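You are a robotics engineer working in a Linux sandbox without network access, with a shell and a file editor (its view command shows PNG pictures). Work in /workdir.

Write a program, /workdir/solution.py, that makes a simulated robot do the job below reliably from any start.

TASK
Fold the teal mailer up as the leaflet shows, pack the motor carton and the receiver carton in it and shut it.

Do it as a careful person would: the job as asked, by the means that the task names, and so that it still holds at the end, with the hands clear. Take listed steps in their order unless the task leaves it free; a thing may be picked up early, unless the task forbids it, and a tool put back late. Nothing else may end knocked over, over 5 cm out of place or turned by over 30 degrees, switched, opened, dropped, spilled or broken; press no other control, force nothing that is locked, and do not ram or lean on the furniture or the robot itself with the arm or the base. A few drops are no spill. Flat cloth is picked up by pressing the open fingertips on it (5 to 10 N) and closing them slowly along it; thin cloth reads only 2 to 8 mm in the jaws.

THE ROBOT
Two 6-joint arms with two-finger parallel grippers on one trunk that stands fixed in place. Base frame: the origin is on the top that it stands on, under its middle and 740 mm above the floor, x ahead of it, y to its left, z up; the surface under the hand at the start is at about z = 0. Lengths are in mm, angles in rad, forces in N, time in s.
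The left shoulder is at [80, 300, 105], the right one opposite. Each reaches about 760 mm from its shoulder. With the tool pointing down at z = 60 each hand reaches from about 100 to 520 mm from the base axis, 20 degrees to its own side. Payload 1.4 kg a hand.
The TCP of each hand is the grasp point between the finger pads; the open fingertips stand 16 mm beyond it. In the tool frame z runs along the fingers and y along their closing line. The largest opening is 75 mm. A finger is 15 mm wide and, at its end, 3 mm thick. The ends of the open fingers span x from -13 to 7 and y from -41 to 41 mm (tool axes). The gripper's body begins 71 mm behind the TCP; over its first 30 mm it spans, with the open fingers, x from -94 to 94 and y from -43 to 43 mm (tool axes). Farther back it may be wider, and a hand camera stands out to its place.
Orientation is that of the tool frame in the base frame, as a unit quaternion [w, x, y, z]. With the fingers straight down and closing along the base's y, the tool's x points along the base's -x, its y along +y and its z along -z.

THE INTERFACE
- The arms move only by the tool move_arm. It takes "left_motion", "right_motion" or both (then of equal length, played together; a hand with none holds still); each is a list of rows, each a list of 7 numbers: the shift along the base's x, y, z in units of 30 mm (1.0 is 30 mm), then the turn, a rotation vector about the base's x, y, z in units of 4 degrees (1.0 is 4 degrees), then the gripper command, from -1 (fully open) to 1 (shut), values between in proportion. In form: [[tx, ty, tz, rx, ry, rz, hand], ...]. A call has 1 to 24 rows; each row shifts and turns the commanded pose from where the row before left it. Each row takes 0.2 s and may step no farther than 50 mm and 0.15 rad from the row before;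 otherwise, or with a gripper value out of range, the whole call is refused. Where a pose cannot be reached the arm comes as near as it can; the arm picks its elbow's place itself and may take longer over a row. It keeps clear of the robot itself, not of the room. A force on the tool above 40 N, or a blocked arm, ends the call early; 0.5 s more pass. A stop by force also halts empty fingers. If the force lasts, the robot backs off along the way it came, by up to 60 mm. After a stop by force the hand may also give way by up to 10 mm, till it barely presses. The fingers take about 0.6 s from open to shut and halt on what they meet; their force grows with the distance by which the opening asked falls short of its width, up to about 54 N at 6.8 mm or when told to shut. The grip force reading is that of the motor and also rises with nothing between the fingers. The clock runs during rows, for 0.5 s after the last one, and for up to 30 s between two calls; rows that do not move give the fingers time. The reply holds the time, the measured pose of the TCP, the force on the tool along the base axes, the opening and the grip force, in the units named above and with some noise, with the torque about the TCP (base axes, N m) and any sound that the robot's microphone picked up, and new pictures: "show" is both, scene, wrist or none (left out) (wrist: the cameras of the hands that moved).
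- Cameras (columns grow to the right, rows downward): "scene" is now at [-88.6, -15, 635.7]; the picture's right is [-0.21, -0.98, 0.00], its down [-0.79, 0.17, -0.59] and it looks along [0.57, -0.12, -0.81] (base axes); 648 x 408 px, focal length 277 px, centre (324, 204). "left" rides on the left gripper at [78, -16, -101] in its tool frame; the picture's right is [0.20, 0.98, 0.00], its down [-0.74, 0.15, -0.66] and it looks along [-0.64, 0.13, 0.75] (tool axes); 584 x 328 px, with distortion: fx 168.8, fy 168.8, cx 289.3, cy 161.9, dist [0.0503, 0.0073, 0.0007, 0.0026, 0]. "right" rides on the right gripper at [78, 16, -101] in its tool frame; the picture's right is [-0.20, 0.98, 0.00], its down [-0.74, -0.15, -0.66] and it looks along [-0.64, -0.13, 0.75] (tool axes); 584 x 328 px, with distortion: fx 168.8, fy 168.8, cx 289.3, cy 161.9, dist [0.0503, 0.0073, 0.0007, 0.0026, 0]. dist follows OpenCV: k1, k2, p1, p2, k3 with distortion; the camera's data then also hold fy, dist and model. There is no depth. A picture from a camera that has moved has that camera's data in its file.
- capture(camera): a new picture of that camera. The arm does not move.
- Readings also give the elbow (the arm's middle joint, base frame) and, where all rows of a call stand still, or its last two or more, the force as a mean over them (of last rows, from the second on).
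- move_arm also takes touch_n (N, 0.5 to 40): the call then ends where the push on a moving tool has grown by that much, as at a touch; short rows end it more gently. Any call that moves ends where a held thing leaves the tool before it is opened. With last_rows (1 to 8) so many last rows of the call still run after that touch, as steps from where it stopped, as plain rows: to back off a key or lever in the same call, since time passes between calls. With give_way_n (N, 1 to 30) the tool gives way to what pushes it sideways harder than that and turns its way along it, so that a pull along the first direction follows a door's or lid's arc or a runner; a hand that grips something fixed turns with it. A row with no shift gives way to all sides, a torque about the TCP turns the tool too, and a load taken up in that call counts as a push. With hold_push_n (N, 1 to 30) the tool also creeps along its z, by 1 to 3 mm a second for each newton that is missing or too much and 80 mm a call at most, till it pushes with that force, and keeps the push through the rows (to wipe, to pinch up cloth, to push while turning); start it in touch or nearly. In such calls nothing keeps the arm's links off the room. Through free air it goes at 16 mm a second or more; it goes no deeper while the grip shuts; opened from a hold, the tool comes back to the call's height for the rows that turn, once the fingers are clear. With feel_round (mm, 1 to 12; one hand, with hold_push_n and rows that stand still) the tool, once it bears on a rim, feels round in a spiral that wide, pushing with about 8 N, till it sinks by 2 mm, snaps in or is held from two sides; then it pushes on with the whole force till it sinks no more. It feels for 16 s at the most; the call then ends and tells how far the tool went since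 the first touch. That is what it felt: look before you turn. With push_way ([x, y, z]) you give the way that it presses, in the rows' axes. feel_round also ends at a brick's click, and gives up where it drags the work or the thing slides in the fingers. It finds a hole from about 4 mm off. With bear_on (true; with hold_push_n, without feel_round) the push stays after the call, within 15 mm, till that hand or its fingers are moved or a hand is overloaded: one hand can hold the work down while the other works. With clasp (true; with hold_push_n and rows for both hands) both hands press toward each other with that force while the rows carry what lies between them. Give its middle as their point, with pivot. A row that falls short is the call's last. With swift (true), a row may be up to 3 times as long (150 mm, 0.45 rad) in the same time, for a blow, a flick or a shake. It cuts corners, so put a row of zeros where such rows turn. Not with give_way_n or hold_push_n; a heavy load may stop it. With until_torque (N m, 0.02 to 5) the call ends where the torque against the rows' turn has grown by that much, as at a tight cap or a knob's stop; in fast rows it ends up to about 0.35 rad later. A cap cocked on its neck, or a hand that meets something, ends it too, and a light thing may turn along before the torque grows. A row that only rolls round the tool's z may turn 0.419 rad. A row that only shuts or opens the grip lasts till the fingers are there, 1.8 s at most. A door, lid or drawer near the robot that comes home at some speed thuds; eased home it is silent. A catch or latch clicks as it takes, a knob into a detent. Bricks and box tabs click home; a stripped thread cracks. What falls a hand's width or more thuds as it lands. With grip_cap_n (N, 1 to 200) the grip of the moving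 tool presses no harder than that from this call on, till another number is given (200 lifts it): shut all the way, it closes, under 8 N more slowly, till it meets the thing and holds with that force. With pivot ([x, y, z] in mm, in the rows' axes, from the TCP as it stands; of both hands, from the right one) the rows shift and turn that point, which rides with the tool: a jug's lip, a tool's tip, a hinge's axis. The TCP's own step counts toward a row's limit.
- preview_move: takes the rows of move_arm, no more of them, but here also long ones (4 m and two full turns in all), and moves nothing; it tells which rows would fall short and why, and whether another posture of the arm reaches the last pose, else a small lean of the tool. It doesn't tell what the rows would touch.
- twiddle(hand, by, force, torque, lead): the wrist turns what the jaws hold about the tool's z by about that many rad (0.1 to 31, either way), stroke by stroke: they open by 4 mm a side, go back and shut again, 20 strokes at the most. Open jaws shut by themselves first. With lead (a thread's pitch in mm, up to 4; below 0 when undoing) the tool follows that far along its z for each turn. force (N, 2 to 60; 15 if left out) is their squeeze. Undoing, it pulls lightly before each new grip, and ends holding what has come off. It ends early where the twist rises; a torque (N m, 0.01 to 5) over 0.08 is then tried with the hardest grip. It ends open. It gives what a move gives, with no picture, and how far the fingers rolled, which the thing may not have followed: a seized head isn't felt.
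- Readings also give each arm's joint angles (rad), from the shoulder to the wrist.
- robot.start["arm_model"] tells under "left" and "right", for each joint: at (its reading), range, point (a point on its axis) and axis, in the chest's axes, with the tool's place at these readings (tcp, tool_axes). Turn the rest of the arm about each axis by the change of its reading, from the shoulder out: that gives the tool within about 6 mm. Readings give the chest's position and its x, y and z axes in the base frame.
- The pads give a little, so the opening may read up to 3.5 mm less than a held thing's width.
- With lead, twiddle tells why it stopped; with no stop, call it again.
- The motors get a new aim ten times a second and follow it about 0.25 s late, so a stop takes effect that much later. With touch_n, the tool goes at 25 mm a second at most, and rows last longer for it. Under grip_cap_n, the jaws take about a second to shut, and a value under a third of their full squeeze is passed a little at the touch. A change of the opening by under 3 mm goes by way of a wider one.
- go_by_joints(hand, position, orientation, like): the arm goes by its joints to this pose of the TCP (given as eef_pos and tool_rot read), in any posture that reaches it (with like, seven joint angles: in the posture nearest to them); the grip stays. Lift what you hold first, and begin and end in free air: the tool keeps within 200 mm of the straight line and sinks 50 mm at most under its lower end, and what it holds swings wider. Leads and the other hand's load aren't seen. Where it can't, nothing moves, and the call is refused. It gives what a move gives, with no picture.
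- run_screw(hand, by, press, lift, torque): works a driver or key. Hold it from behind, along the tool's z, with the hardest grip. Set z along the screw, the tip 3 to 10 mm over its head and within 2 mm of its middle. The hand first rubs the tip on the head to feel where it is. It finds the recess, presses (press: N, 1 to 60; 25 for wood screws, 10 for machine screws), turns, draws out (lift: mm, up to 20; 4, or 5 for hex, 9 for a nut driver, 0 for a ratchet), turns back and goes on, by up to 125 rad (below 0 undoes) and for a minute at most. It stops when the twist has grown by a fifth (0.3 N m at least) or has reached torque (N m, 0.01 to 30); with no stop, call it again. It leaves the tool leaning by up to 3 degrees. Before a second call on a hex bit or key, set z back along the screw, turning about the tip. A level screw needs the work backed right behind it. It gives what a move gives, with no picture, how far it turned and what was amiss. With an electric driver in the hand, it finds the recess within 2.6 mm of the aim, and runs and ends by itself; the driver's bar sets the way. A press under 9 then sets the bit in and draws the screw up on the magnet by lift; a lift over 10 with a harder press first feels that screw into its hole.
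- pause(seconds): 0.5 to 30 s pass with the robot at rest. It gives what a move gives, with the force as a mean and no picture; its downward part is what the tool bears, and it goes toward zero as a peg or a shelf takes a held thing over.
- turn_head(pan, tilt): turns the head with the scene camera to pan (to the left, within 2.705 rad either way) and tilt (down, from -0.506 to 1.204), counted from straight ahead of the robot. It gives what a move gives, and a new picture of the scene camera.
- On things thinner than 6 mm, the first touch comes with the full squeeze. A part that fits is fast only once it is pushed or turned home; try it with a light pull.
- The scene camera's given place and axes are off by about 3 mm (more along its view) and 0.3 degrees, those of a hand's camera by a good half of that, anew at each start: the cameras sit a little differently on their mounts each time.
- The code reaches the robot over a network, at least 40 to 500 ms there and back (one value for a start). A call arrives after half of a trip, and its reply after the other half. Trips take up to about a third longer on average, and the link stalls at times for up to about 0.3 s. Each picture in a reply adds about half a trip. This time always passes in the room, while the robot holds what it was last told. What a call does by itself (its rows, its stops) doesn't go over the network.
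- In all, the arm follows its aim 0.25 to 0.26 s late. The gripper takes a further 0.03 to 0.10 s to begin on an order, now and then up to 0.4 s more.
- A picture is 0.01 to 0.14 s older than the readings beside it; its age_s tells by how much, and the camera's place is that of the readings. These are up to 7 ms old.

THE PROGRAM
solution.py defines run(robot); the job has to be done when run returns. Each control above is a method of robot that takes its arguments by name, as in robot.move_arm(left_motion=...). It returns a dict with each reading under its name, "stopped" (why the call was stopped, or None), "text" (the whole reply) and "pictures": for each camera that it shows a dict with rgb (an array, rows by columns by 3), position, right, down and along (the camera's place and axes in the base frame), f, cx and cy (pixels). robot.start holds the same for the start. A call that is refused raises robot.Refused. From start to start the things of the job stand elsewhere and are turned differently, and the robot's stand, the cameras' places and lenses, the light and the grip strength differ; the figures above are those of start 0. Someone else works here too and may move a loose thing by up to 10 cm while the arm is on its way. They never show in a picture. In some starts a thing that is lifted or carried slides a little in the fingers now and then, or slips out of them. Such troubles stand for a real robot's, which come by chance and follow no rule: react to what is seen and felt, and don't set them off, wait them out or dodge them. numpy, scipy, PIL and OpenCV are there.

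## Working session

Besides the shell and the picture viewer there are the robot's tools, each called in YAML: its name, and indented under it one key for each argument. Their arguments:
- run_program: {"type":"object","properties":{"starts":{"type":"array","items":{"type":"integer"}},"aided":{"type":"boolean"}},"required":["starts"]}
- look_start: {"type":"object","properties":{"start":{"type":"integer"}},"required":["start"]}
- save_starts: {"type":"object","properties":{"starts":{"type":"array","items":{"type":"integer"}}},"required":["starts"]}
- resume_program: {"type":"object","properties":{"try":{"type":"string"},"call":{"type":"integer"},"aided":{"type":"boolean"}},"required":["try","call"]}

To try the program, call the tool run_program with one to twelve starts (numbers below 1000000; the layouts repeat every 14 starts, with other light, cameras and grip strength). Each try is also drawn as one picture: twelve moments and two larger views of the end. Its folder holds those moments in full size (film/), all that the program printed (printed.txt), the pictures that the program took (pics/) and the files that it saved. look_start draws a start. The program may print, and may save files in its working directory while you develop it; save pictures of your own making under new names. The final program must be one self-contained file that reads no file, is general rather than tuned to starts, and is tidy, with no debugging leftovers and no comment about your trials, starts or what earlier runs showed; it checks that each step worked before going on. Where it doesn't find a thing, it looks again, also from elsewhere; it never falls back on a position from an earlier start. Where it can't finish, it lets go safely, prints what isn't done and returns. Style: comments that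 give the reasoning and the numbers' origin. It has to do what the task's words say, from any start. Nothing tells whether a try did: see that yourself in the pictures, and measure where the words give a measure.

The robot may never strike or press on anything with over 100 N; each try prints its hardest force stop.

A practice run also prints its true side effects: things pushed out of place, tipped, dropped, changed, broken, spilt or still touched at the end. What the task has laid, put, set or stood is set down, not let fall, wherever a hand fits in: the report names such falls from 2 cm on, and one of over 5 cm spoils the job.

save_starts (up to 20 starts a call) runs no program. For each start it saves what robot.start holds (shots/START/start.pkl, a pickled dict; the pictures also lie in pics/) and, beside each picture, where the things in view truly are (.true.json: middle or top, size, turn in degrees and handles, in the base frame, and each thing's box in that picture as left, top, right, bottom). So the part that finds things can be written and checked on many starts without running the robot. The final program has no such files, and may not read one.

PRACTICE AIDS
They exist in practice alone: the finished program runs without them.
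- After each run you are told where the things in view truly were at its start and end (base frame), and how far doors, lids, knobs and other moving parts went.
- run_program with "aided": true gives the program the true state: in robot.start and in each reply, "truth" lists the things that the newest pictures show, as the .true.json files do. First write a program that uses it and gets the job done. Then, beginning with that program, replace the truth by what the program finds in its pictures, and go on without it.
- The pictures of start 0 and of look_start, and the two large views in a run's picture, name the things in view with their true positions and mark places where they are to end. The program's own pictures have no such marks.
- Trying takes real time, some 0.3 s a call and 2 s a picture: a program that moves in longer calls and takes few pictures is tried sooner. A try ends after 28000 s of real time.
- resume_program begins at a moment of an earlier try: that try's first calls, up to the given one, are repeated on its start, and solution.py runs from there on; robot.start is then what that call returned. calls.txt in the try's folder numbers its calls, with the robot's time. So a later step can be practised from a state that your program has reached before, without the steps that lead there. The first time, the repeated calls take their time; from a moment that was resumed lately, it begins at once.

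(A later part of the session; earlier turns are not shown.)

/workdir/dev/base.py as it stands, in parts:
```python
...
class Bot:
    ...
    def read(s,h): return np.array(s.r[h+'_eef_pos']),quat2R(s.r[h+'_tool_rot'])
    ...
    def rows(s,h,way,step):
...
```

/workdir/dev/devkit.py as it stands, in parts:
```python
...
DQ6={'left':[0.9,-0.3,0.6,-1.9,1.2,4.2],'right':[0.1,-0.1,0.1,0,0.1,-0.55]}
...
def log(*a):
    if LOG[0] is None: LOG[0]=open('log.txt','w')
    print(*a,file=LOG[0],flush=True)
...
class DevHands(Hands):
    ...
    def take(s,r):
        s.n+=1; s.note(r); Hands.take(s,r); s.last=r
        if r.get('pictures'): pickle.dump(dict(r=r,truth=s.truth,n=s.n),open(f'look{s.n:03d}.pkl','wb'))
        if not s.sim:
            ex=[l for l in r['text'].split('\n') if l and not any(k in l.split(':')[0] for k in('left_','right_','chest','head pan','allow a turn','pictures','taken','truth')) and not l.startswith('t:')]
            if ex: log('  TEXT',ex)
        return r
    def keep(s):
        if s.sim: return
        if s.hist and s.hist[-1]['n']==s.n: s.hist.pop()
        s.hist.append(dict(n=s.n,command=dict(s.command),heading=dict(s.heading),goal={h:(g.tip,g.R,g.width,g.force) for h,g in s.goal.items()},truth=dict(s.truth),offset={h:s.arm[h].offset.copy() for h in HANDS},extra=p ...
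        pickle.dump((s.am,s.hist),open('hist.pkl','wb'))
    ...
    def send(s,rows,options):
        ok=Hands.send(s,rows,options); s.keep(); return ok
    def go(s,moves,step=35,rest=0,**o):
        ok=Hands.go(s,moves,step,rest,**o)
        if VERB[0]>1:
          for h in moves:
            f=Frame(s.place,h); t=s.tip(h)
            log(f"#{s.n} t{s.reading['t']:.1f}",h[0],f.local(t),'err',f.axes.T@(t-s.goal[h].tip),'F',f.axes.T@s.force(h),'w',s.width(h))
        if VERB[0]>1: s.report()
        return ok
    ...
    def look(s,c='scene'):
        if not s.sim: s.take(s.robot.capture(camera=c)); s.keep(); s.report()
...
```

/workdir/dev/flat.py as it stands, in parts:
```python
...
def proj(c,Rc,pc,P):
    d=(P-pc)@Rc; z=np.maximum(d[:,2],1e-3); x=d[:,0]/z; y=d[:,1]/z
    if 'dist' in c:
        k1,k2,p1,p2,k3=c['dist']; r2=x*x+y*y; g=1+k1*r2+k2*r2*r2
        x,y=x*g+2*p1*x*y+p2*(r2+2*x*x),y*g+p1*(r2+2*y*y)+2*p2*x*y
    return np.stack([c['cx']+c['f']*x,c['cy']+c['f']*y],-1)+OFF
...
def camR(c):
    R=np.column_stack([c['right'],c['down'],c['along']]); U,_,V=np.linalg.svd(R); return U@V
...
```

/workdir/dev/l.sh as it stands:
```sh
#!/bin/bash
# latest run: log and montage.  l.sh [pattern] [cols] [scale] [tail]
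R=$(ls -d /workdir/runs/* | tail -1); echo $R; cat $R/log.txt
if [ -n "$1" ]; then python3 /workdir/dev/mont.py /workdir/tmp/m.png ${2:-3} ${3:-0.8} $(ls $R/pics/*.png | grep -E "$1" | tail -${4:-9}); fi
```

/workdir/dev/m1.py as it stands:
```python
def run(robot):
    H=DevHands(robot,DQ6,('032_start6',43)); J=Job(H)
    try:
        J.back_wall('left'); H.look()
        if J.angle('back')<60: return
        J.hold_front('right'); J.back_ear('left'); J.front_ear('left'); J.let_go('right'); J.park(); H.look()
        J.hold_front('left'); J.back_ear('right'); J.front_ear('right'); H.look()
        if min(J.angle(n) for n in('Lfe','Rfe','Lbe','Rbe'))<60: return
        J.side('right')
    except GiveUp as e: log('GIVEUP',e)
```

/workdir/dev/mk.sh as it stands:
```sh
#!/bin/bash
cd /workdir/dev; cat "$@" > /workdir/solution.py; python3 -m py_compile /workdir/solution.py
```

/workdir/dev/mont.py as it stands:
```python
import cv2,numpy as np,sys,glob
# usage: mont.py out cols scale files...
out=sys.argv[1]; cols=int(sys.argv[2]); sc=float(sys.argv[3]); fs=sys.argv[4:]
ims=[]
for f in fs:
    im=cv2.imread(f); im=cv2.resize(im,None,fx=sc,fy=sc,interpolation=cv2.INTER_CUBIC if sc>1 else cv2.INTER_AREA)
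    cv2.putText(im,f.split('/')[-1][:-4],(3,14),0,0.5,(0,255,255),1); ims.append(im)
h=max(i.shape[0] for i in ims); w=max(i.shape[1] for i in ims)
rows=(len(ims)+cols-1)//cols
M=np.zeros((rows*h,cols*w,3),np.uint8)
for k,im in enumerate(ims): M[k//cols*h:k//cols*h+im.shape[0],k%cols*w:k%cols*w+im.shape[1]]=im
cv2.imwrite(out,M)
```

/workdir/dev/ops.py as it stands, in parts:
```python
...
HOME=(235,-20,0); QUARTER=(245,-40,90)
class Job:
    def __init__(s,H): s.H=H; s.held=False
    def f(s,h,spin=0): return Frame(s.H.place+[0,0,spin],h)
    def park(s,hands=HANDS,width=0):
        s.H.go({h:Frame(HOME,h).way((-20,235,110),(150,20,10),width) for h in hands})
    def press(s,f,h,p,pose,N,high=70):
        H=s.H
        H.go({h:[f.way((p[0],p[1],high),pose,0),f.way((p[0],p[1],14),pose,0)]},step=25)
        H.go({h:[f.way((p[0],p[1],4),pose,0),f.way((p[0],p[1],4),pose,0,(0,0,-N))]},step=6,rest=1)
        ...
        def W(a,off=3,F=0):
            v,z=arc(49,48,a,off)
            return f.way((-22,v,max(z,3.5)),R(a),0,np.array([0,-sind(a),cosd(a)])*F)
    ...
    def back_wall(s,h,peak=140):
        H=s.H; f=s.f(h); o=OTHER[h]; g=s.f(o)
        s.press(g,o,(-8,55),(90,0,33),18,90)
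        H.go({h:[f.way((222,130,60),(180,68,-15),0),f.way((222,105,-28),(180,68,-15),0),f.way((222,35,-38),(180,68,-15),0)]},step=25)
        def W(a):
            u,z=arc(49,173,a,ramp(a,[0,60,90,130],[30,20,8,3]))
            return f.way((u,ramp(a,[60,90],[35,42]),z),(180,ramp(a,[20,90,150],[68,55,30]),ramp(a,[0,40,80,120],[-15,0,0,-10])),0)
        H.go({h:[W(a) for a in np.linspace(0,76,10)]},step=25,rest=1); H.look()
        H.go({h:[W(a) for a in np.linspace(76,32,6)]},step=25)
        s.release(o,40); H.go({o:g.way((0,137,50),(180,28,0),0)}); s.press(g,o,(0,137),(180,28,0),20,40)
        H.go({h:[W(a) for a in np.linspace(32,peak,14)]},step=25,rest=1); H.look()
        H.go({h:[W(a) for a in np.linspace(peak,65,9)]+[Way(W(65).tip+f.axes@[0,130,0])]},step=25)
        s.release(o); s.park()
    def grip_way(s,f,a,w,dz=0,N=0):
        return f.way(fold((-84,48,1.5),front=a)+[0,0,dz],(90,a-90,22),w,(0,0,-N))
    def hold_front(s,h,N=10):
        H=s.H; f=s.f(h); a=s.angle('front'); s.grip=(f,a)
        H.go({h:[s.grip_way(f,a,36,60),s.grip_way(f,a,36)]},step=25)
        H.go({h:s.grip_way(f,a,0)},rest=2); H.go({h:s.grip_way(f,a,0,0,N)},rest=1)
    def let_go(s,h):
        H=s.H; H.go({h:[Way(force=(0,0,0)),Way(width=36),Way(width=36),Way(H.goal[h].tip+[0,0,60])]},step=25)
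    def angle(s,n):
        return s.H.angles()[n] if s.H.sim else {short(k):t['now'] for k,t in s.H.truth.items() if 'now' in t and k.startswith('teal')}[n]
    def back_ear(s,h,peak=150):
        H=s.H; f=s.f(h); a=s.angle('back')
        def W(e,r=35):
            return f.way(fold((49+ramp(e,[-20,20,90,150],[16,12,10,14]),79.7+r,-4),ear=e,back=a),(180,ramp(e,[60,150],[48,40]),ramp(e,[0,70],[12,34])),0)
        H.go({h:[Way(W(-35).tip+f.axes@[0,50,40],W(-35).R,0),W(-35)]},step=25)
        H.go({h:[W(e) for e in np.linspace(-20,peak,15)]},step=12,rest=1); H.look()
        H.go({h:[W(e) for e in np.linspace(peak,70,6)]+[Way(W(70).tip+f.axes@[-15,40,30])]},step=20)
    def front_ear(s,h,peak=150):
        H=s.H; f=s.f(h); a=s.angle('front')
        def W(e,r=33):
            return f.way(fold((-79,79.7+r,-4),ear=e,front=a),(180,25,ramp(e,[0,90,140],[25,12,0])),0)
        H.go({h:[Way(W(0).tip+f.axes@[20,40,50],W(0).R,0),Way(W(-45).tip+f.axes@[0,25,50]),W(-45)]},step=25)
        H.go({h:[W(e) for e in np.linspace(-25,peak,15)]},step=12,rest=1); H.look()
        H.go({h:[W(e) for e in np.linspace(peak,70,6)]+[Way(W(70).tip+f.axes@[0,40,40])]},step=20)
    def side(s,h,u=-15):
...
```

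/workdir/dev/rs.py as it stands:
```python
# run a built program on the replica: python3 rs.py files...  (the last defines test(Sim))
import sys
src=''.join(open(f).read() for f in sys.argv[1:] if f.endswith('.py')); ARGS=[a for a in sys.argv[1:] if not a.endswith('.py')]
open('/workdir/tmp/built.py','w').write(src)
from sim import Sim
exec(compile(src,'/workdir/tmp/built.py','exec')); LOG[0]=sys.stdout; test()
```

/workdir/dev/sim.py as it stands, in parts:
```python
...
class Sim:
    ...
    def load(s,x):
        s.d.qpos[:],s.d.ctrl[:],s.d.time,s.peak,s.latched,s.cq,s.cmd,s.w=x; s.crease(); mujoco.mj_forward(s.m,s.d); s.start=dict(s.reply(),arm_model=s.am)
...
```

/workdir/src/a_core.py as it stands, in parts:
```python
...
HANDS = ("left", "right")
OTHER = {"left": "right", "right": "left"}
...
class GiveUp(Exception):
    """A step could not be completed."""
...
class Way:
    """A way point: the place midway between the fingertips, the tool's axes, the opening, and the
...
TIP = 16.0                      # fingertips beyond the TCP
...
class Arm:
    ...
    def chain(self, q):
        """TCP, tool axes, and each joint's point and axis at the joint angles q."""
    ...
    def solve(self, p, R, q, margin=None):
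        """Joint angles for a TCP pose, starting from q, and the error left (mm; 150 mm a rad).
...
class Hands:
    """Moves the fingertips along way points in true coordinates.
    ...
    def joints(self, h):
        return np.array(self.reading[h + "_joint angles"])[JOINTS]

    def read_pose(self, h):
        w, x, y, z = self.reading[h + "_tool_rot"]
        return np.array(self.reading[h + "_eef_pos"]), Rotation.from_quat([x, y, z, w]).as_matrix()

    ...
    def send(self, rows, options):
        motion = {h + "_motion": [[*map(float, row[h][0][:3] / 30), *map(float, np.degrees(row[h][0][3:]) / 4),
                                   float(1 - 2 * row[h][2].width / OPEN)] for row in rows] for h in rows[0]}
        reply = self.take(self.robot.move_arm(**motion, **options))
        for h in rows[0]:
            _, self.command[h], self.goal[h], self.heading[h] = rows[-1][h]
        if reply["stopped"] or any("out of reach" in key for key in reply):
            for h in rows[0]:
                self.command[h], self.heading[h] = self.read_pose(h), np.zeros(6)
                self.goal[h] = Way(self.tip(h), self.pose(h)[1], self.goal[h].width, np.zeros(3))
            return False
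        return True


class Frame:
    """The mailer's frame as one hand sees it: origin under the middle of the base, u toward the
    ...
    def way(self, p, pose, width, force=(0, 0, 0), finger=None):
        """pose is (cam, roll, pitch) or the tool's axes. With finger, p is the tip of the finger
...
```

```bash
cd /workdir/dev; sed -i 's/f.way((222,130,60),(180,68,-15),0),f.way((222,105,-28),(180,68,-15),0),f.way((222,35,-38),(180,68,-15),0)/f.way((222,130,60),(180,64,5),0),f.way((222,105,-25),(180,64,0),0),f.way((222,35,-38),(180,64,0),0)/; s/ramp(a,\[0,40,80,120\],\[-15,0,0,-10\])/ramp(a,[80,120],[0,-10])/; s/ramp(a,\[20,90,150\],\[68,55,30\])/ramp(a,[0,20,90,150],[64,68,55,30])/' ops.py
cat >> m1.py <<'E'
def test():
    S=Sim(HOME,405,angles={'front':80},err={h:np.radians(DQ6[h]) for h in HANDS}); H=DevHands(S,DQ6); J=Job(H); J.park(); t0=S.d.time
    J.back_wall('left')
    J.hold_front('right'); J.back_ear('left'); J.front_ear('left'); J.let_go('right'); J.park(); H.look()
    J.hold_front('left'); J.back_ear('right'); J.front_ear('right'); H.look(); J.side('right')
E
time python3 rs.py ../src/a_core.py devkit.py ops.py m1.py > /workdir/tmp/o.txt; grep -v '^#' /workdir/tmp/o.txt | cut -c1-190; ./mk.sh ../src/a_core.py devkit.py ops.py m1.py
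```

```text
     [235. -20.  -0.] tilt 0 front=80 | 
     [235. -20.  -0.] tilt 0  | 
     [235. -20.   0.] tilt 0  | r_pad/base:22
     [235.  -19.9   0. ] tilt 0  | r_pad/base:23
     [235.1 -19.9  -0. ] tilt 0 back=66 lid=12 tuck=4 | r_pad/base:23 l_f3/tuck:1 l_f2/tuck:2
     [235.1 -19.9  -0. ] tilt 0 back=32 lid=-0 tuck=0 | l_f2/tuck:1 r_pad/base:23
     [235.1 -19.9  -0. ] tilt 0  | l_f2/tuck:0 r_pad/base:23
     [235.1 -19.9  -0. ] tilt 0  | l_f2/tuck:0
     [235.1 -19.9  -0. ] tilt 0  | l_f2/tuck:0
     [235.1 -19.8  -0. ] tilt 0  | l_f2/tuck:0 r_pad/Rout:21
     [233.2 -19.7   0.7] tilt 0 back=131 lid=13 tuck=2 Rtop=2 | l_f2/tuck:1 r_pad/Rout:22 l_f1/tuck:1 l_f0/tuck:1 l_pad/tuck:2
     [232.9 -19.7   0.8] tilt 0 back=72 lid=-0 tuck=-0 | l_pad/tuck:1 r_pad/Rout:22 l_f0/tuck:0 l_f1/tuck:0 l_f2/tuck:0
     [232.9 -19.6   0.8] tilt 0 Rtop=-0 | r_pad/Rout:22
     [232.9 -19.6   0.8] tilt 0  | 
     [232.6 -19.3   0.9] tilt 0  | r_pad/front:60
     [232.6 -19.4   0.9] tilt 0  | r_pad/front:60
     [232.6 -19.5   0.9] tilt 0  | r_pad/front:60 l_f2/Lbe:0
     [233.2 -20.5   0.4] tilt 0 back=76 Lbe=147 | r_pad/front:60 l_f2/Lbe:0 l_f1/Lbe:1 l_f0/Lbe:2 l_pad/Lbe:3 l_f3/Lwing:0 l_f4/Lwing:0
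     [233.1 -20.5   0.5] tilt 0 back=73 Lbe=84 | l_pad/Lbe:2 r_pad/front:60
     [233.  -20.5   0.5] tilt 0  | r_pad/front:60
     [234.7 -21.9  -0.7] tilt 0 Lfe=148 | r_pad/front:60 l_f0/Lfe:2 l_pad/Lfe:3
     [234.1 -21.7  -0.2] tilt 0 Lfe=85 | l_pad/Lfe:2 r_pad/front:60
     [234.  -21.6  -0.1] tilt 0  | r_pad/front:60
     [233.7 -22.   -0.2] tilt 0  | l_pad/front:60
     [233.7 -21.9  -0.2] tilt 0  | l_pad/front:60
     [233.7 -21.9  -0.2] tilt 0  | l_pad/front:60 r_f2/Rbe:0
     [234.4 -20.7   0.4] tilt 0 back=76 Rbe=146 | l_pad/front:60 r_f2/Rbe:0 r_f1/Rbe:1 r_f0/Rbe:2 r_pad/Rbe:3 r_f3/Rwing:0 r_f4/Rwing:0
     [234.4 -20.6   0.3] tilt 0 back=73 Rbe=84 | l_pad/front:60 r_pad/Rbe:2
     [234.3 -20.6   0.3] tilt 0  | l_pad/front:60
     [235.5 -19.6   1.1] tilt 0 Rfe=148 | l_pad/front:60 r_f0/Rfe:2 r_pad/Rfe:3
     [235.  -19.7   0.7] tilt 0 Rfe=85 | l_pad/front:60 r_pad/Rfe:2
     [231.5 -22.6  -0.3] tilt 14 front=66 back=71 | l_pad/front:60
     [231.2 -19.    0.3] tilt 12 front=68 Rout=2 | l_pad/front:60 r_f1/Rin:1
     [232.2 -18.    0.4] tilt 0 front=80 Rout=8 Rtop=5 Rin=4 | l_pad/front:60 r_f1/Rin:1
     [231.6 -18.2  -0. ] tilt 0 Rfe=87 Rbe=86 Rout=83 Rtop=7 Rin=6 | l_pad/front:60 r_f1/Rin:1 r_pad/Rin:1
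     [231.6 -18.2  -0.1] tilt 0 Rout=85 Rin=8 | l_pad/front:60 r_pad/Rin:1
     [231.6 -18.1  -0.1] tilt 0 Rfe=102 Rbe=97 Rout=93 Rtop=47 Rin=14 | l_pad/front:60 r_pad/Rin:2 r_pad/Rout:3
     [231.7 -17.8   0. ] tilt 0 Rfe=92 Rbe=91 Rout=91 Rtop=91 Rin=19 | l_pad/front:60 r_pad/Rin:3 r_pad/Rout:7
     [231.7 -17.8   0. ] tilt 0 Rfe=90 Rbe=90 | l_pad/front:60 r_pad/Rin:3 r_pad/Rout:2
     [231.7 -17.7   0. ] tilt 0  | r_pad/Rin:2 r_pad/Rout:2
     [232.3 -11.   -0.3] tilt 0 Rout=89 Rtop=93 Rin=72 | r_pad/Rin:4 r_pad/Rout:5
     [231.1 -10.7   0.7] tilt 2 Rtop=90 Rin=90 | r_pad/Rin:33 r_pad/Rout:31 click R:1
     [230.9 -10.8   0.9] tilt 0  | r_pad/Rin:30 r_pad/Rout:31
real	0m12.760s
user	0m12.766s
sys	0m0.112s
```

resume_program:
  try: "032_start6"
  call: 43
  aided: true

```text
start 6: the program ran to its end; ended at 217 s after 43 calls; force stops 0; side effects: spares box front is still touched; picture: runs/035_start6/film.png
truly, at the start (base frame, mm): teal mailer middle [261.0, -83.0, 2.0], turned 99.0 degrees; motor carton middle [277.0, -357.0, 10.0], turned -53.0 degrees; teal mailer inside top [257.0, -84.0, 3.0], turned 99.0 degrees; receiver carton middle [250.0, 218.0, 9.0], turned -4.0 degrees; teal mailer left inner wall middle [288.0, -262.0, 2.0], turned to -0.0 degrees (shut 90.0, open 0.0); teal mailer left front ear middle [353.0, -171.0, 2.0], turned to -0.0 degrees (shut 90.0, open 0.0); teal mailer left wall top middle [283.0, -229.0, 2.0], turned to -0.0 degrees (shut 90.0, open 0.0); teal mailer left outer wall middle [278.0, -196.0, 2.0], turned to -0.0 degrees (shut 90.0, open 0.0); teal mailer left back ear middle [199.0, -195.0, 2.0], turned to 0.0 degrees (shut 90.0, open 0.0); teal mailer front wall middle [339.0,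 -71.0, 2.0], turned to 0.0 degrees (shut 90.0, open 0.0); teal mailer right inner wall middle [233.0, 96.0, 2.0], turned to -0.0 degrees (shut 90.0, open 0.0); teal mailer right front ear middle [322.0, 29.0, 2.0], turned to -0.0 degrees (shut 90.0, open 0.0); teal mailer right wall top middle [238.0, 63.0, 2.0], turned to -0.0 degrees (shut 90.0, open 0.0); teal mailer left lid wing middle [120.0, -200.0, 2.0], turned to 0.0 degrees (shut 90.0, open 0.0); teal mailer back wall middle [182.0, -95.0, 2.0], turned to -0.0 degrees (shut 90.0, open 0.0); teal mailer right outer wall middle [243.0, 30.0, 2.0], turned to -0.0 degrees (shut 90.0, open 0.0)
truly, at the end (base frame, mm): teal mailer middle [253.0, 15.0, 2.0], turned -86.0 degrees; motor carton middle [277.0, -357.0, 10.0], turned -53.0 degrees; teal mailer inside top [257.0, 15.0, 3.0], turned -86.0 degrees; receiver carton middle [274.0, 252.0, 9.0], turned -6.0 degrees; teal mailer left front ear middle [185.0, 111.0, 28.0], turned to -13.4 degrees (shut 90.0, open 0.0); teal mailer front wall middle [197.0, 11.0, 31.0], turned to 76.2 degrees (shut 90.0, open 0.0); teal mailer right front ear middle [199.0, -90.0, 28.0], turned to -13.4 degrees (shut 90.0, open 0.0); teal mailer left outer wall middle [245.0, 128.0, 2.0], turned to 0.1 degrees (shut 90.0, open 0.0); teal mailer left back ear middle [292.0, 105.0, 37.0], turned to 69.5 degrees (shut 90.0, open 0.0); teal mailer right back ear middle [302.0, -65.0, 37.0], turned to 81.8 degrees (shut 90.0, open 0.0); teal mailer right outer wall middle [261.0, -99.0, 2.0], turned to 0.3 degrees (shut 90.0, open 0.0); teal mailer left wall top middle [243.0, 162.0, 2.0], turned to 0.2 degrees (shut 90.0, open 0.0); teal mailer right lid wing middle [345.0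, -68.0, 104.0], turned to 40.9 degrees (shut 90.0, open 0.0); teal mailer right wall top middle [263.0, -133.0, 2.0], turned to 1.1 degrees (shut 90.0, open 0.0); teal mailer back wall middle [316.0, 19.0, 29.0], turned to 62.1 degrees (shut 90.0, open 0.0); teal mailer right inner wall middle [265.0, -166.0, 3.0], turned to 0.1 degrees (shut 90.0, open 0.0)
truly, parts that move: teal mailer left inner wall turns from 90 (shut) to 0 (open) degrees: -0 at the start, -0 to 0.1 on the way, 0.1 at the end; teal mailer left front ear turns from 90 (shut) to 0 (open) degrees: -0 at the start, -13.5 to -0 on the way, -13.4 at the end; teal mailer left wall top turns from 90 (shut) to 0 (open) degrees: -0 at the start, -0 to 0.2 on the way, 0.2 at the end; teal mailer left outer wall turns from 90 (shut) to 0 (open) degrees: -0 at the start, -0 to 0.1 on the way, 0.1 at the end; teal mailer left back ear turns from 90 (shut) to 0 (open) degrees: 0 at the start, -1.2 to 129.8 on the way, 69.5 at the end; teal mailer front wall turns from 90 (shut) to 0 (open) degrees: 0 at the start, 0 to 83.2 on the way, 76.2 at the end; teal mailer right inner wall turns from 90 (shut) to 0 (open) degrees: -0 at the start, -0 to 0.1 on the way, 0.1 at the end; teal mailer right front ear turns from 90 (shut) to 0 (open) degrees: -0 at the start, -13.5 to -0 on the way, -13.4 at the end
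```

```bash
cd /workdir/dev; ./l.sh | cut -c1-200
```

```text
/workdir/runs/035_start6
#44 t107.8 r [-10.4  53.4  11.1] err [-2.4 -1.6 -2.9] F [-0.1  2.4  4.7] w 0.0
     [232. -20.   0.] tilt 0 front=83 Lfe=-14 Rfe=-14 
#45 t110.4 r [-13.6  58.2   0. ] err [-5.6  3.2 -4. ] F [  0.1   1.4 -14. ] w 0.0
     [232. -20.   0.] tilt 0  
#46 t115.0 l [224.2  34.  -34.8] err [ 2.2 -1.   3.2] F [-0.5  0.5 -0.2] w 0.0
#47 t120.0 l [105.5  45.5 157. ] err [ 4.1  5.  -9. ] F [-0.6 -1.9  0.9] w 0.0
     [234. -20.  -1.] tilt 0 back=70 lid=8 
     [234. -20.  -1.] tilt 0  
#49 t124.1 l [207.9  38.6  73.6] err [1.7 0.  1.3] F [-0.1 -0.1  0. ] w 0.0
     [234. -20.  -1.] tilt 0 back=32 lid=1 
#50 t126.5 r [-9.6 53.  39.4] err [-0.6 -2.2 -0.6] F [-0.1  1.4  2.5] w 0.0
     [234. -20.  -1.] tilt 0  
#51 t130.4 r [  1.3 136.7  50.2] err [ 0.9 -0.3  0.2] F [-0.1 -0.  -0.4] w 0.0
#52 t132.1 r [  0.1 137.   13.5] err [-0.3  0.  -0.5] F [-0.1  0.2 -0.1] w 0.0
#53 t134.8 r [ -2.2 139.    0.5] err [-2.6  2.  -3.5] F [  0.1   1.4 -17. ] w 0.0
#55 t142.4 l [-81.2  39.8 115.8] err [ 3.1 -0.7  0.8] F [-1.  -1.2 -1.4] w 0.0
     [234. -20.  -1.] tilt 0 back=135 lid=9 
     [234. -20.  -1.] tilt 0  
#57 t148.7 l [134.  168.8 150.8] err [0.5 0.3 0.1] F [ 0.1 -0.3 -0.2] w 0.0
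     [234. -20.  -1.] tilt 0 back=71 lid=1 
#58 t151.5 r [ -1.4 136.9  70.3] err [-1.8 -0.1  0.3] F [-0.3 -0.4 -1.7] w 0.0
     [234. -20.  -1.] tilt 0  
#59 t154.2 l [-22.1 233.9 110.9] err [ 1.  -0.7  0.9] F [-0.1 -0.  -0.4] w 0.0
#59 t154.2 r [-16.3 237.6 109. ] err [-1.4  2.3 -1. ] F [-0.7 -1.3 -2.9] w 0.0
#61 t158.6 r [-53.   48.5  36.4] err [0.2 0.5 0.2] F [ 0.  -0.1 -0. ] w 36.0
#62 t160.3 r [-52.7  48.5  36.1] err [ 0.6  0.5 -0.1] F [-0.2  0.1  0.4] w 2.4
#63 t162.1 r [-54.1  50.   35.2] err [-0.8  1.  -1. ] F [-0.1  0.1 -9.5] w 2.4
     [234. -19.  -1.] tilt 0  
#64 t165.1 l [ 78.7 107.3   6.7] err [ 1.1  2.  -1.4] F [ 0.6 -2.9 -1.9] w 0.0
#65 t169.4 l [29.7 55.9 17.1] err [-3.2  3.7 -5.2] F [ 1.1 -1.6 -0.9] w 0.0
     [234. -19.  -1.] tilt 0 back=69 Lbe=130 
     [234. -19.  -1.] tilt 0  
#67 t172.9 l [ 10.8 138.7  52.7] err [2.3 1.9 0.6] F [ 4.4 -7.9 -7.1] w 0.0
     [234. -19.  -1.] tilt 0 Lbe=70 
  TEXT ['the left forearm leant on something, up to 19 N', 'stops so far: 1', 'stopped in row 3 (left hand): the arm was blocked (forearm on something outside); the commanded pose is now the measured 
#68 t174.4 l [  2.2 142.1  58.2] err [0. 0. 0.] F [0. 0. 0.] w 0.0
     [235. -18.  -1.] tilt 0  
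  TEXT ['the left forearm leant on something, up to 59 N', 'hardest press of base, trunk or arm so far: 58 N', 'stops so far: 2', 'stopped in row 3 (left hand): the arm was blocked (forearm on somethi
#69 t176.0 l [  9.2 160.4  46.2] err [0. 0. 0.] F [0. 0. 0.] w 0.0
     [234. -18.  -1.] tilt 0  
  TEXT ['the left forearm leant on something, up to 9 N', 'hardest press of base, trunk or arm so far: 58 N', 'stops so far: 2']
#71 t180.6 l [-26.4 134.1  75.4] err [-2.4 -1.   0.4] F [0.2 0.9 1.1] w 0.0
  TEXT ['hardest press of base, trunk or arm so far: 58 N', 'stops so far: 2']
#72 t183.4 r [-48.2  37.4 120. ] err [ 14.7 -31.8  23.7] F [-0.7  1.9 -4.9] w 36.4
     [244.   1.  -1.] tilt 0 back=66 front=78 
  TEXT ['hardest press of base, trunk or arm so far: 58 N', 'stops so far: 2']
#73 t186.5 l [-33.4 212.6 110.1] err [-0.6 -0.8  0.1] F [0.8 0.6 2. ] w 0.0
#73 t186.5 r [ -8.2 227.9 134.5] err [ 16.3 -28.6  24.5] F [ 0.4 10.4  5.5] w 0.0
     [244.   1.  -1.] tilt 0  
  TEXT ['hardest press of base, trunk or arm so far: 58 N', 'stops so far: 2']
#75 t191.0 l [-58.6  46.1  34.4] err [-2.5 -1.9 -1.3] F [ 0.6 -0.2 -0.4] w 36.0
  TEXT ['hardest press of base, trunk or arm so far: 58 N', 'stops so far: 2']
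#76 t192.7 l [-54.1  45.7  34.3] err [-1.1 -2.3 -1.5] F [ 0.1 -0.1 -0.2] w 2.4
     [241.   1.  -1.] tilt 0  
  TEXT ['hardest press of base, trunk or arm so far: 58 N', 'stops so far: 2']
#77 t194.5 l [-53.2  47.4  33.5] err [-0.2 -0.7 -2.3] F [-0.3  0.3 -9.1] w 2.4
  TEXT ['hardest press of base, trunk or arm so far: 58 N', 'stops so far: 2']
#78 t197.6 r [92.7 84.2 28.9] err [ 17.6 -23.4  22.7] F [-18.3  41.9  38.6] w 0.0
     [242.   2.   0.] tilt 0 back=63 front=76 
  TEXT ['hardest press of base, trunk or arm so far: 58 N', 'stops so far: 2']
#79 t201.8 r [45.9 56.6 38.9] err [19.8 -7.6 15.6] F [ 17.1 -23.1 -27.6] w 0.0
     [245.  11.   3.] tilt 0 back=66 Rbe=150 Rwing=79 
     [245.  11.   3.] tilt 0  
  TEXT ['hardest press of base, trunk or arm so far: 58 N', 'stops so far: 2']
#81 t205.3 r [ 13.1 119.9  77.5] err [ 17.3 -27.1  23.8] F [-91.7  87.4  89.2] w 0.0
     [245.  11.   3.] tilt 0 back=62 Rbe=82 Rwing=41 
  TEXT ['hardest press of base, trunk or arm so far: 58 N', 'stops so far: 2']
#82 t208.3 r [-65.9  79.   57.4] err [ 16.3 -20.1  32.8] F [  8.  -15.4 -33.3] w 0.0
     [245.  11.   3.] tilt 0  
  TEXT ['hardest press of base, trunk or arm so far: 58 N', 'stops so far: 2']
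#83 t212.6 r [-66.   77.1  60.9] err [-22.9  21.3  25.5] F [ 5.7 -7.   7.4] w 0.0
     [252.  14.   4.] tilt 0  
  TEXT ['hardest press of base, trunk or arm so far: 58 N', 'stops so far: 2']
#85 t216.1 r [-23.9 109.5 104.8] err [ 14.  -29.6  27.5] F [-9.4 15.4 27.2] w 0.0
     [253.  15.   4.] tilt 0  
```

```bash
cd /workdir/runs/035_start6; ls . pics film; grep -n "" calls.txt | sed -n '64,72p' | cut -c1-300; python3 - <<'E'
import pickle,numpy as np,cv2
am,hist=pickle.load(open('hist.pkl','rb'))
np.set_printoptions(precision=2,suppress=True)
for e in hist:
    if 64<=e['n']<=71: r=e['r']; print(e['n'],r['left_joint angles'],r['left_eef_pos'],r['left_elbow'])
print(am['left'])
d=pickle.load(open('look066.pkl','rb')); cv2.imwrite('/workdir/tmp/m.png',cv2.resize(d['r']['pictures']['scene']['rgb'][...,::-1],None,fx=2,fy=2,interpolation=cv2.INTER_CUBIC))
print([e['r']['text'] for e in hist if e['n']==69][0][:1500])
E
```

```text
.:
calls.txt
film
film.png
hist.pkl
log.txt
look048.pkl
look056.pkl
look060.pkl
look066.pkl
look070.pkl
look074.pkl
look080.pkl
look084.pkl
look086.pkl
pics
printed.txt
solution.py

film:
00_101s.png
01_115s.png
02_120s.png
03_141s.png
04_151s.png
05_155s.png
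06_170s.png
07_177s.png
08_187s.png
09_202s.png
10_213s.png
11_217s.png

pics:
069_scene.json
069_scene.png
079_scene.json
079_scene.png
084_scene.json
084_scene.png
091_scene.json
091_scene.png
095_scene.json
095_scene.png
100_scene.json
100_scene.png
107_scene.json
107_scene.png
111_scene.json
111_scene.png
113_scene.json
113_scene.png
64:64 165.1 s move_arm
65:65 169.4 s move_arm
66:66 169.9 s capture
67:67 172.9 s move_arm
68:68 174.4 s move_arm
69:69 176.0 s move_arm
70:70 176.6 s capture
71:71 180.6 s move_arm
72:72 183.4 s move_arm
64 [0.258, 0.12, 0.0, 2.431, 0.089, 0.84, 0.478] [310.2, 103.5, 16.3] [110.0, 287.1, 366.9]
65 [0.798, -0.237, 0.0, 2.721, -0.175, 1.578, 0.927] [255.3, 50.5, 22.8] [30.0, 329.9, 361.9]
66 [0.798, -0.237, 0.0, 2.721, -0.175, 1.578, 0.927] [255.3, 50.5, 22.8] [30.0, 329.9, 361.9]
67 [0.374, -0.785, 0.0, 2.892, 0.134, 1.182, 0.752] [235.8, 133.3, 58.4] [-95.0, 361.0, 292.1]
68 [0.412, -0.803, 0.0, 2.81, 0.304, 1.239, 0.721] [228.2, 137.5, 65.4] [-96.0, 368.0, 288.2]
69 [0.41, -0.805, 0.0, 2.808, 0.356, 1.358, 0.768] [233.1, 153.9, 54.3] [-96.0, 368.0, 288.2]
70 [0.41, -0.805, 0.0, 2.808, 0.356, 1.358, 0.768] [233.1, 153.9, 54.3] [-96.0, 368.0, 288.2]
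71 [0.593, -0.482, 0.0, 2.395, 0.791, 1.347, 0.621] [202.6, 128.8, 89.2] [-24.9, 356.9, 339.1]
{'at': [0.00977, 0.43965, 0.0, 1.32645, 1.39155, 1.55788, 0.01152], 'range': [[-2.58309, 3.01942], [-1.53589, 2.05949], [0.0, 0.0], [0.03491, 3.05433], [-1.53589, 1.53589], [0.03491, 3.10669], [-2.05949, 2.05949]], 'point': [[60.0, 300.0, -40.9], [80.0, 299.8, 0.0], [80.0, 299.8, 0.0], [192.3, 298.7, 238.9], [444.3, 296.2, 250.3], [482.6, 295.8, 175.6], [442.6, 295.8, 141.0]], 'axis': [[0.0, 0.0, -1.0], [0.0098, 1.0, 0.0], [0.0, 0.0, 0.0], [0.0098, 1.0, 0.0], [0.0098, 1.0, 0.0], [0.9998, -0.0098, -0.0161], [0.0162, 0.0128, 0.9998]], 'slides': [False, False, False, False, False, False, False], 'tcp': [396.4, 294.0, 10.7], 'tool_axes': [[-0.9999, -0.0017, 0.0162], [-0.0019, 0.9999, -0.0127], [-0.0162, -0.0128, -0.9998]]}
t: 176.0
left_eef_pos: [233.1, 153.9, 54.3]
left_tool_rot: [0.261, -0.124, 0.912, -0.292]
left_contact_force: [1.7, 0.8, 0.3]
left_moment: [0.0, -0.01, 0.02]
left_width: 0.0
left_grip_force: 34.8
left_joint angles: [0.41, -0.805, 0.0, 2.808, 0.356, 1.358, 0.768]
left_elbow: [-96.0, 368.0, 288.2]
right_eef_pos: [178.5, -71.5, 51.4]
right_tool_rot: [0.18, -0.692, 0.693, 0.094]
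right_contact_force: [0.8, -0.8, 0.6]
right_moment: [-0.01, -0.01, -0.03]
right_width: 2.4
right_grip_force: 49.9
right_joint angles: [1.129, -0.239, 0.0, 2.342, 0.634, 1.517, -0.429]
right_elbow: [42.0, -337.8, 361.9]
left joints allow a turn about the tool's z of: [0.698, -1.222]
the left forearm leant on something, up to 59 N
chest position: [-0.1, 0.1, 104.8]
chest axes: [[1.0, -0.0001, 0.0], [0.0001, 1.0, 0.0], [0.0, 0.0, 1.0]]
head pan, tilt: [0.002, 1.199]
hardest press of base, trunk or arm so far: 58 N
stops so far: 2
stopped in row 3 (left hand): the arm was blocked (forearm on something outside); the commanded pose is now the measured one
```

View /workdir/tmp/m.png

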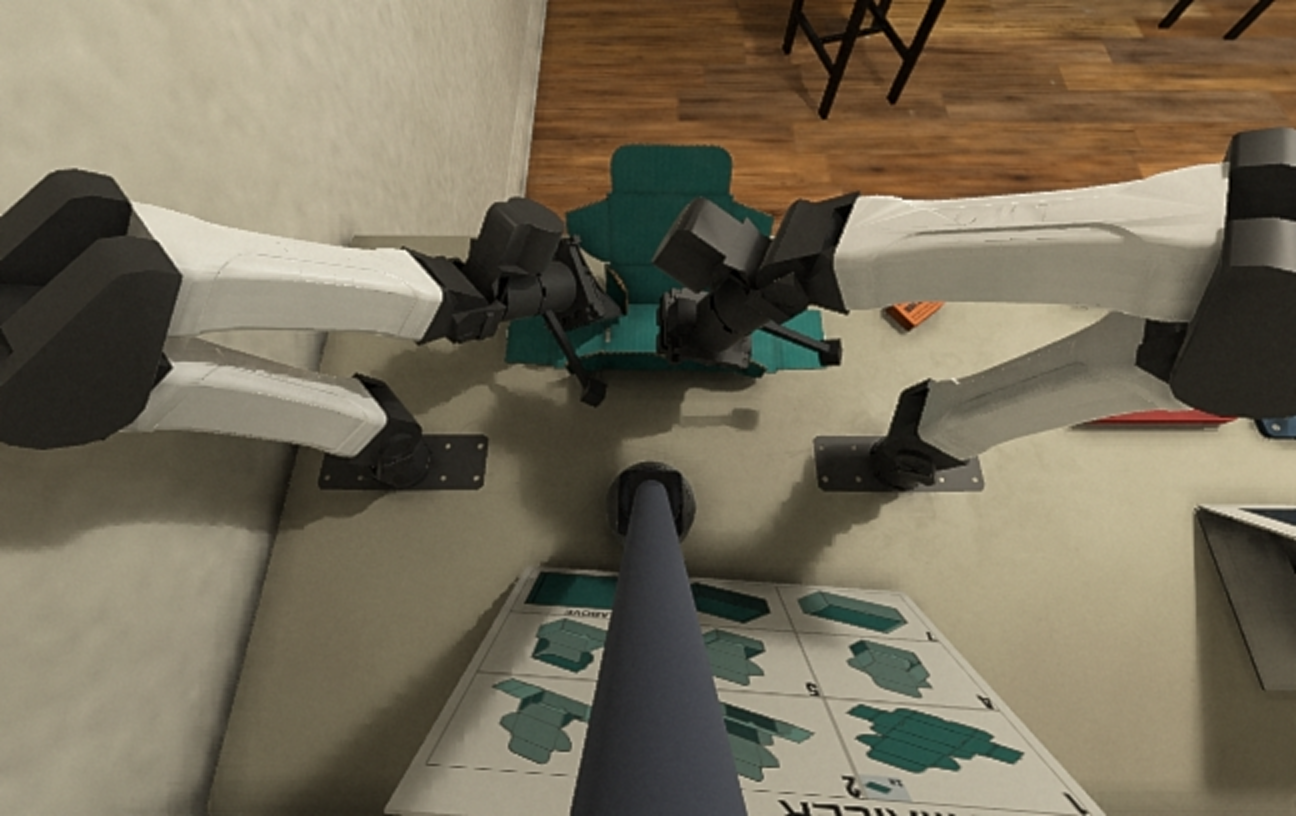

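```bash
cd /workdir/dev; ls ../shots; python3 - <<'E'
import pickle,numpy as np,cv2
from flat import *
ims=[]
for n in range(14):
    d=pickle.load(open(f'/workdir/shots/{n}/start.pkl','rb')); c=d['pictures']['scene']
    X,Y=np.meshgrid(np.arange(500,-60,-2.5),np.arange(650,-150,-2.5),indexing='ij')
    P=np.stack([X,Y,0*X],-1).reshape(-1,3); q=proj(c,camR(c),np.array(c['position']),P).reshape(*X.shape,2).astype(np.float32)
    im=cv2.remap(c['rgb'][...,::-1].copy(),q[...,0],q[...,1],1)
    for y in(400,450,500): im[::4,int((650-y)/2.5)]=(0,0,255)
    for x in(300,400): im[int((500-x)/2.5),::4]=(0,0,255)
    cv2.putText(im,str(n),(2,14),0,.5,(0,255,255),1); ims.append(im)
ims+=[ims[0]*0]*2
cv2.imwrite('/workdir/tmp/m.png',np.vstack([np.hstack(ims[i:i+4]) for i in range(0,16,4)]))
E
```

```text
0
1
10
11
12
13
2
3
4
5
6
7
8
9
```

View /workdir/tmp/m.png

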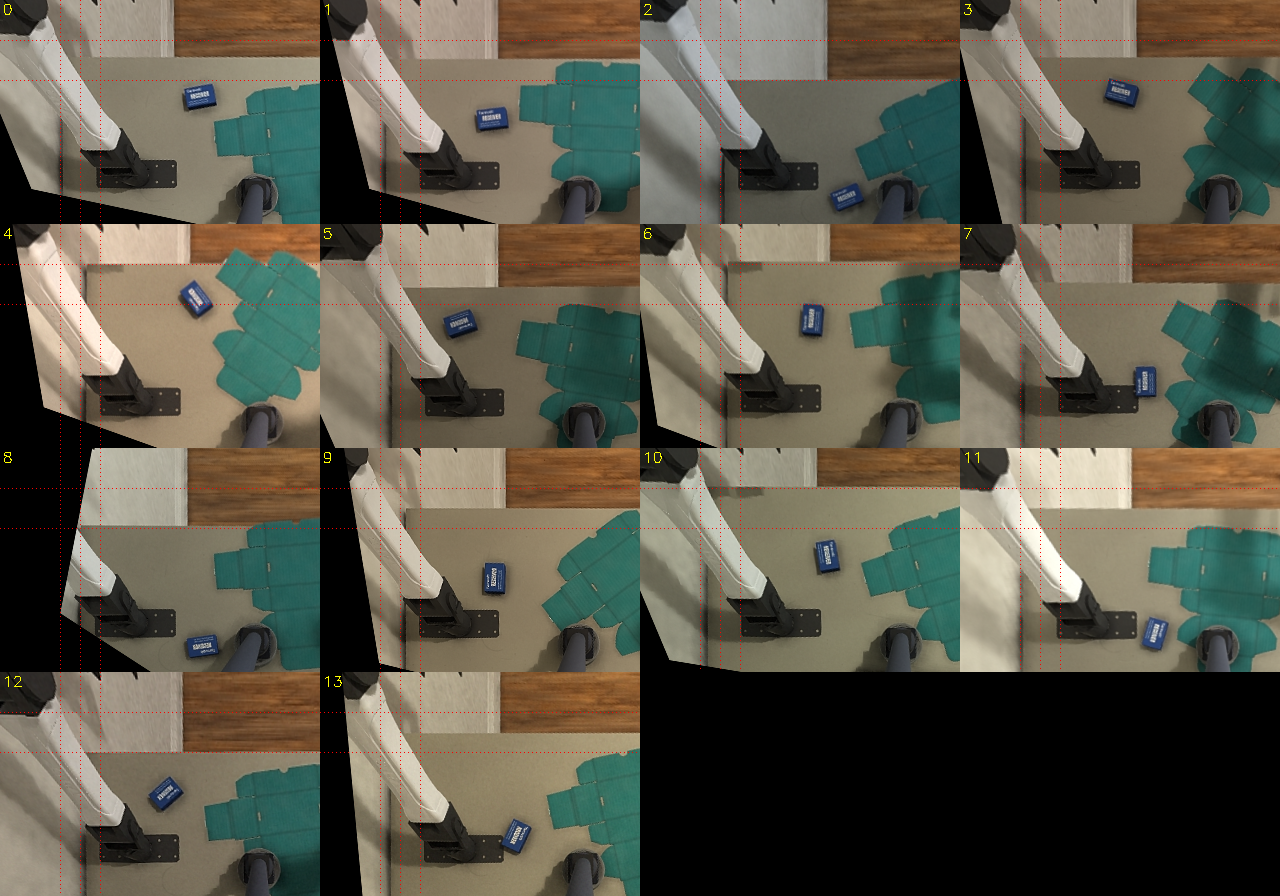

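```bash
cd /workdir/dev; python3 - <<'E'
s=open('../src/a_core.py').read()
s=s.replace("""            for h in rows[0]:
                self.command[h], self.heading[h] = self.read_pose(h), np.zeros(6)""","""            # A stop sets the commanded poses of both hands to the measured ones.
            for h in HANDS:
                self.command[h], self.heading[h] = self.read_pose(h), np.zeros(6)""")
open('../src/a_core.py','w').write(s)
s=open('devkit.py').read()
s=s.replace("""        ok=Hands.send(s,rows,options); s.keep(); return ok""","""        for h in rows[0]:
            a=s.arm[h]; q=s.joints(h); ey=0; j3=0
            for r in rows:
                g=r[h][2]; q=a.solve(g.tip-TIP*g.R[:,2],g.R,q)[0]; ey=max(ey,a.chain(q)[2][2][1]); j3=max(j3,q[2])
            if ey>345 or j3>2.88: log('  ELBOW',h,round(ey),round(j3,2))
            if ey>358 and not s.sim: raise GiveUp('elbow')
        ok=Hands.send(s,rows,options); s.keep()
        if not ok: raise GiveUp('stopped')
        return ok""")
s=s.replace("'pictures','taken','truth')","'pictures','taken','truth','so far')")
open('devkit.py','w').write(s)
s=open('ops.py').read()
s=s.replace("""    def hold_front(s,h,N=10):
        H=s.H; f=s.f(h); a=s.angle('front'); s.grip=(f,a)
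        H.go({h:[s.grip_way(f,a,36,60),s.grip_way(f,a,36)]},step=25)
        H.go({h:s.grip_way(f,a,0)},rest=2); H.go({h:s.grip_way(f,a,0,0,N)},rest=1)""","""    def hold_front(s,h,N=10):
        H=s.H; f=s.f(h); a=s.angle('front'); goal=STATION[OTHER[h]]
        H.go({h:[s.grip_way(f,a,36,60),s.grip_way(f,a,36)]},step=25)
        H.go({h:s.grip_way(f,a,0)},rest=2); f=Frame(goal,h); s.grip=(f,a)
        H.go({h:[s.grip_way(f,a,0),s.grip_way(f,a,0,0,N)]},step=15,rest=1); H.look()""")
s=s.replace("class Job:","STATION=dict(left=(245,-60,-12),right=(245,30,12))\nclass Job:")
s=s.replace("[Way(W(70).tip+f.axes@[-15,40,30])]","[f.way((15,135,55),(180,35,15),0)]")
open('ops.py','w').write(s)
E
cat > m1.py <<'E'
def run(robot):
    H=DevHands(robot,DQ6,('035_start6',60)); J=Job(H)
    try:
        J.hold_front('right'); J.back_ear('left'); J.front_ear('left'); J.let_go('right'); J.park(); H.look()
        J.hold_front('left'); J.back_ear('right'); J.front_ear('right'); H.look()
        if min(J.angle(n) for n in('Lfe','Rfe','Lbe','Rbe'))<60: return
        J.side('right')
    except GiveUp as e: log('GIVEUP',e)
def test():
    S=Sim(HOME,305,angles={'front':80,'back':73},err={h:np.radians(DQ6[h]) for h in HANDS}); H=DevHands(S,DQ6); J=Job(H); J.park(); t0=S.d.time
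    J.hold_front('right'); J.back_ear('left'); J.front_ear('left'); J.let_go('right'); J.park(); H.look()
    J.hold_front('left'); J.back_ear('right'); J.front_ear('right'); H.look(); J.side('right'); J.hold_front('right'); J.side('left')
E
time python3 rs.py ../src/a_core.py devkit.py ops.py m1.py > /workdir/tmp/o.txt; grep -v '^#' /workdir/tmp/o.txt | cut -c1-190; ./mk.sh ../src/a_core.py devkit.py ops.py m1.py
```

```text
     [235. -20.   0.] tilt 0 front=80 back=71 | 
     [235. -20.   0.] tilt 0  | 
     [234.7 -19.7   0.1] tilt 0  | r_pad/front:60
     [242.5 -60.3 -11.5] tilt 0  | r_pad/front:60
     [242.4 -60.4 -11.5] tilt 0 back=73 | r_pad/front:60 l_f2/Lbe:1
     [243.9 -63.8 -13.2] tilt 0 back=76 Lbe=138 | l_f2/Lbe:1 r_pad/front:60 l_f1/Lbe:1 l_f0/Lbe:2 l_pad/Lbe:3
     [243.6 -63.7 -13. ] tilt 0 back=72 Lbe=79 | l_pad/Lbe:2 r_pad/front:60
  ELBOW left 387 2.58
     [243.4 -63.7 -12.8] tilt 0  | r_pad/front:60
  ELBOW left 363 2.58
     [244.9 -66.8 -14.2] tilt 0 Lfe=144 | r_pad/front:60 l_f0/Lfe:2 l_pad/Lfe:3
     [244.2 -66.4 -13.6] tilt 0 Lfe=83 | l_pad/Lfe:2 r_pad/front:60
     [244.1 -65.9 -13.2] tilt 0  | r_pad/front:60
     [243.6 -66.4 -13.3] tilt 0  | l_pad/front:60
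     [241.4  31.   11.7] tilt 0  | l_pad/front:60
     [241.3  31.2  11.7] tilt 0  | l_pad/front:60 r_f2/Rbe:2
     [242.3  34.4  13. ] tilt 0 back=75 Rbe=140 | l_pad/front:60 r_f2/Rbe:0 r_f1/Rbe:1 r_f0/Rbe:2 r_pad/Rbe:3
     [241.9  34.3  12.8] tilt 0 back=72 Rbe=80 | l_pad/front:60 r_pad/Rbe:2
     [241.8  34.3  12.7] tilt 0  | l_pad/front:60
     [243.   37.   13.8] tilt 0 Rfe=145 | l_pad/front:60 r_f0/Rfe:2 r_pad/Rfe:3
     [242.3  36.6  13.2] tilt 0 Rfe=83 | l_pad/front:60 r_pad/Rfe:2
     [242.   28.2  12.1] tilt 14 front=66 back=70 | l_pad/front:60
     [240.8  34.3  12.9] tilt 12 front=69 Rout=2 Rtop=2 | l_pad/front:60 r_f1/Rin:1 r_f2/Rin:1
     [242.3  34.1  12.8] tilt 0 front=80 Rout=9 Rtop=6 Rin=5 | l_pad/front:60 r_f2/Rin:1 r_f1/Rin:1
     [241.8  33.9  12.4] tilt 0 Rfe=88 Rbe=87 Rout=85 | l_pad/front:60 r_f1/Rin:1 r_pad/Rin:1
     [241.7  33.9  12.3] tilt 0 Rout=86 Rtop=9 Rin=8 | l_pad/front:60 r_pad/Rin:1
     [242.   34.8  12.6] tilt 0 Rfe=107 Rbe=99 Rout=93 Rtop=47 Rin=13 | l_pad/front:60 r_pad/Rin:2 r_pad/Rout:5
     [242.1  35.1  12.7] tilt 0 Rfe=92 Rbe=91 Rout=91 Rtop=92 Rin=17 | l_pad/front:60 r_pad/Rin:3 r_pad/Rout:7
  ELBOW left 348 2.34
     [242.   35.5  12.7] tilt 0 Rfe=90 | l_pad/front:60 r_pad/Rin:3 r_pad/Rout:2
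  ELBOW left 359 2.16
     [242.   35.6  12.7] tilt 0  | r_pad/Rin:3 r_pad/Rout:2
     [240.7  44.3  12.4] tilt 0 Rbe=89 Rout=89 Rtop=94 Rin=71 | r_pad/Rin:3 r_pad/Rout:6
     [239.6  44.2  13.3] tilt 2 Rtop=90 Rin=90 | r_pad/Rin:33 r_pad/Rout:31 click R:1
     [239.5  44.1  13.4] tilt 0  | r_pad/Rin:30 r_pad/Rout:28
     [238.7  44.5  13.5] tilt 0  | r_pad/front:60
     [242.  -61.  -11.7] tilt 0  | r_pad/front:60
     [243.5 -59.4 -12.1] tilt 2 front=79 | r_pad/front:60
     [243.5 -60.1 -12.3] tilt 3  | r_pad/front:60 l_f2/Lin:0
     [243.2 -62.4 -12.5] tilt 0 front=81 Lout=9 Ltop=5 Lin=5 | l_f2/Lin:0 r_pad/front:60 l_f1/Lin:1
     [243.  -62.4 -12.3] tilt 0 Lfe=87 Lbe=86 Lout=83 Ltop=7 Lin=6 | l_f1/Lin:1 r_pad/front:60 l_pad/Lin:1
     [243.  -62.5 -12.3] tilt 0 Lout=85 Ltop=9 Lin=8 | l_pad/Lin:1 r_pad/front:60
     [243.1 -62.8 -12.4] tilt 0 Lfe=98 Lbe=94 Lout=92 Ltop=47 Lin=14 | l_pad/Lin:2 r_pad/front:60 l_pad/Lout:4
     [243.2 -63.2 -12.5] tilt 0 Lfe=90 Lbe=90 Ltop=94 | l_pad/Lout:6 l_pad/Lin:3 r_pad/front:60
     [243.2 -63.2 -12.5] tilt 0 Lin=15 | l_pad/Lout:2 l_pad/Lin:3 r_pad/front:60
     [243.2 -63.2 -12.5] tilt 0  | l_pad/Lout:2 l_pad/Lin:3
     [242.9 -69.9 -12.2] tilt 0 Lout=89 Lin=70 | l_pad/Lout:7 l_pad/Lin:4
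     [243.  -70.4 -12. ] tilt 2 Ltop=90 Lin=90 | l_pad/Lout:30 l_pad/Lin:33 click L:1
     [242.9 -70.3 -12.1] tilt 0  | l_pad/Lout:30 l_pad/Lin:33
real	0m13.919s
user	0m13.845s
sys	0m0.137s
```

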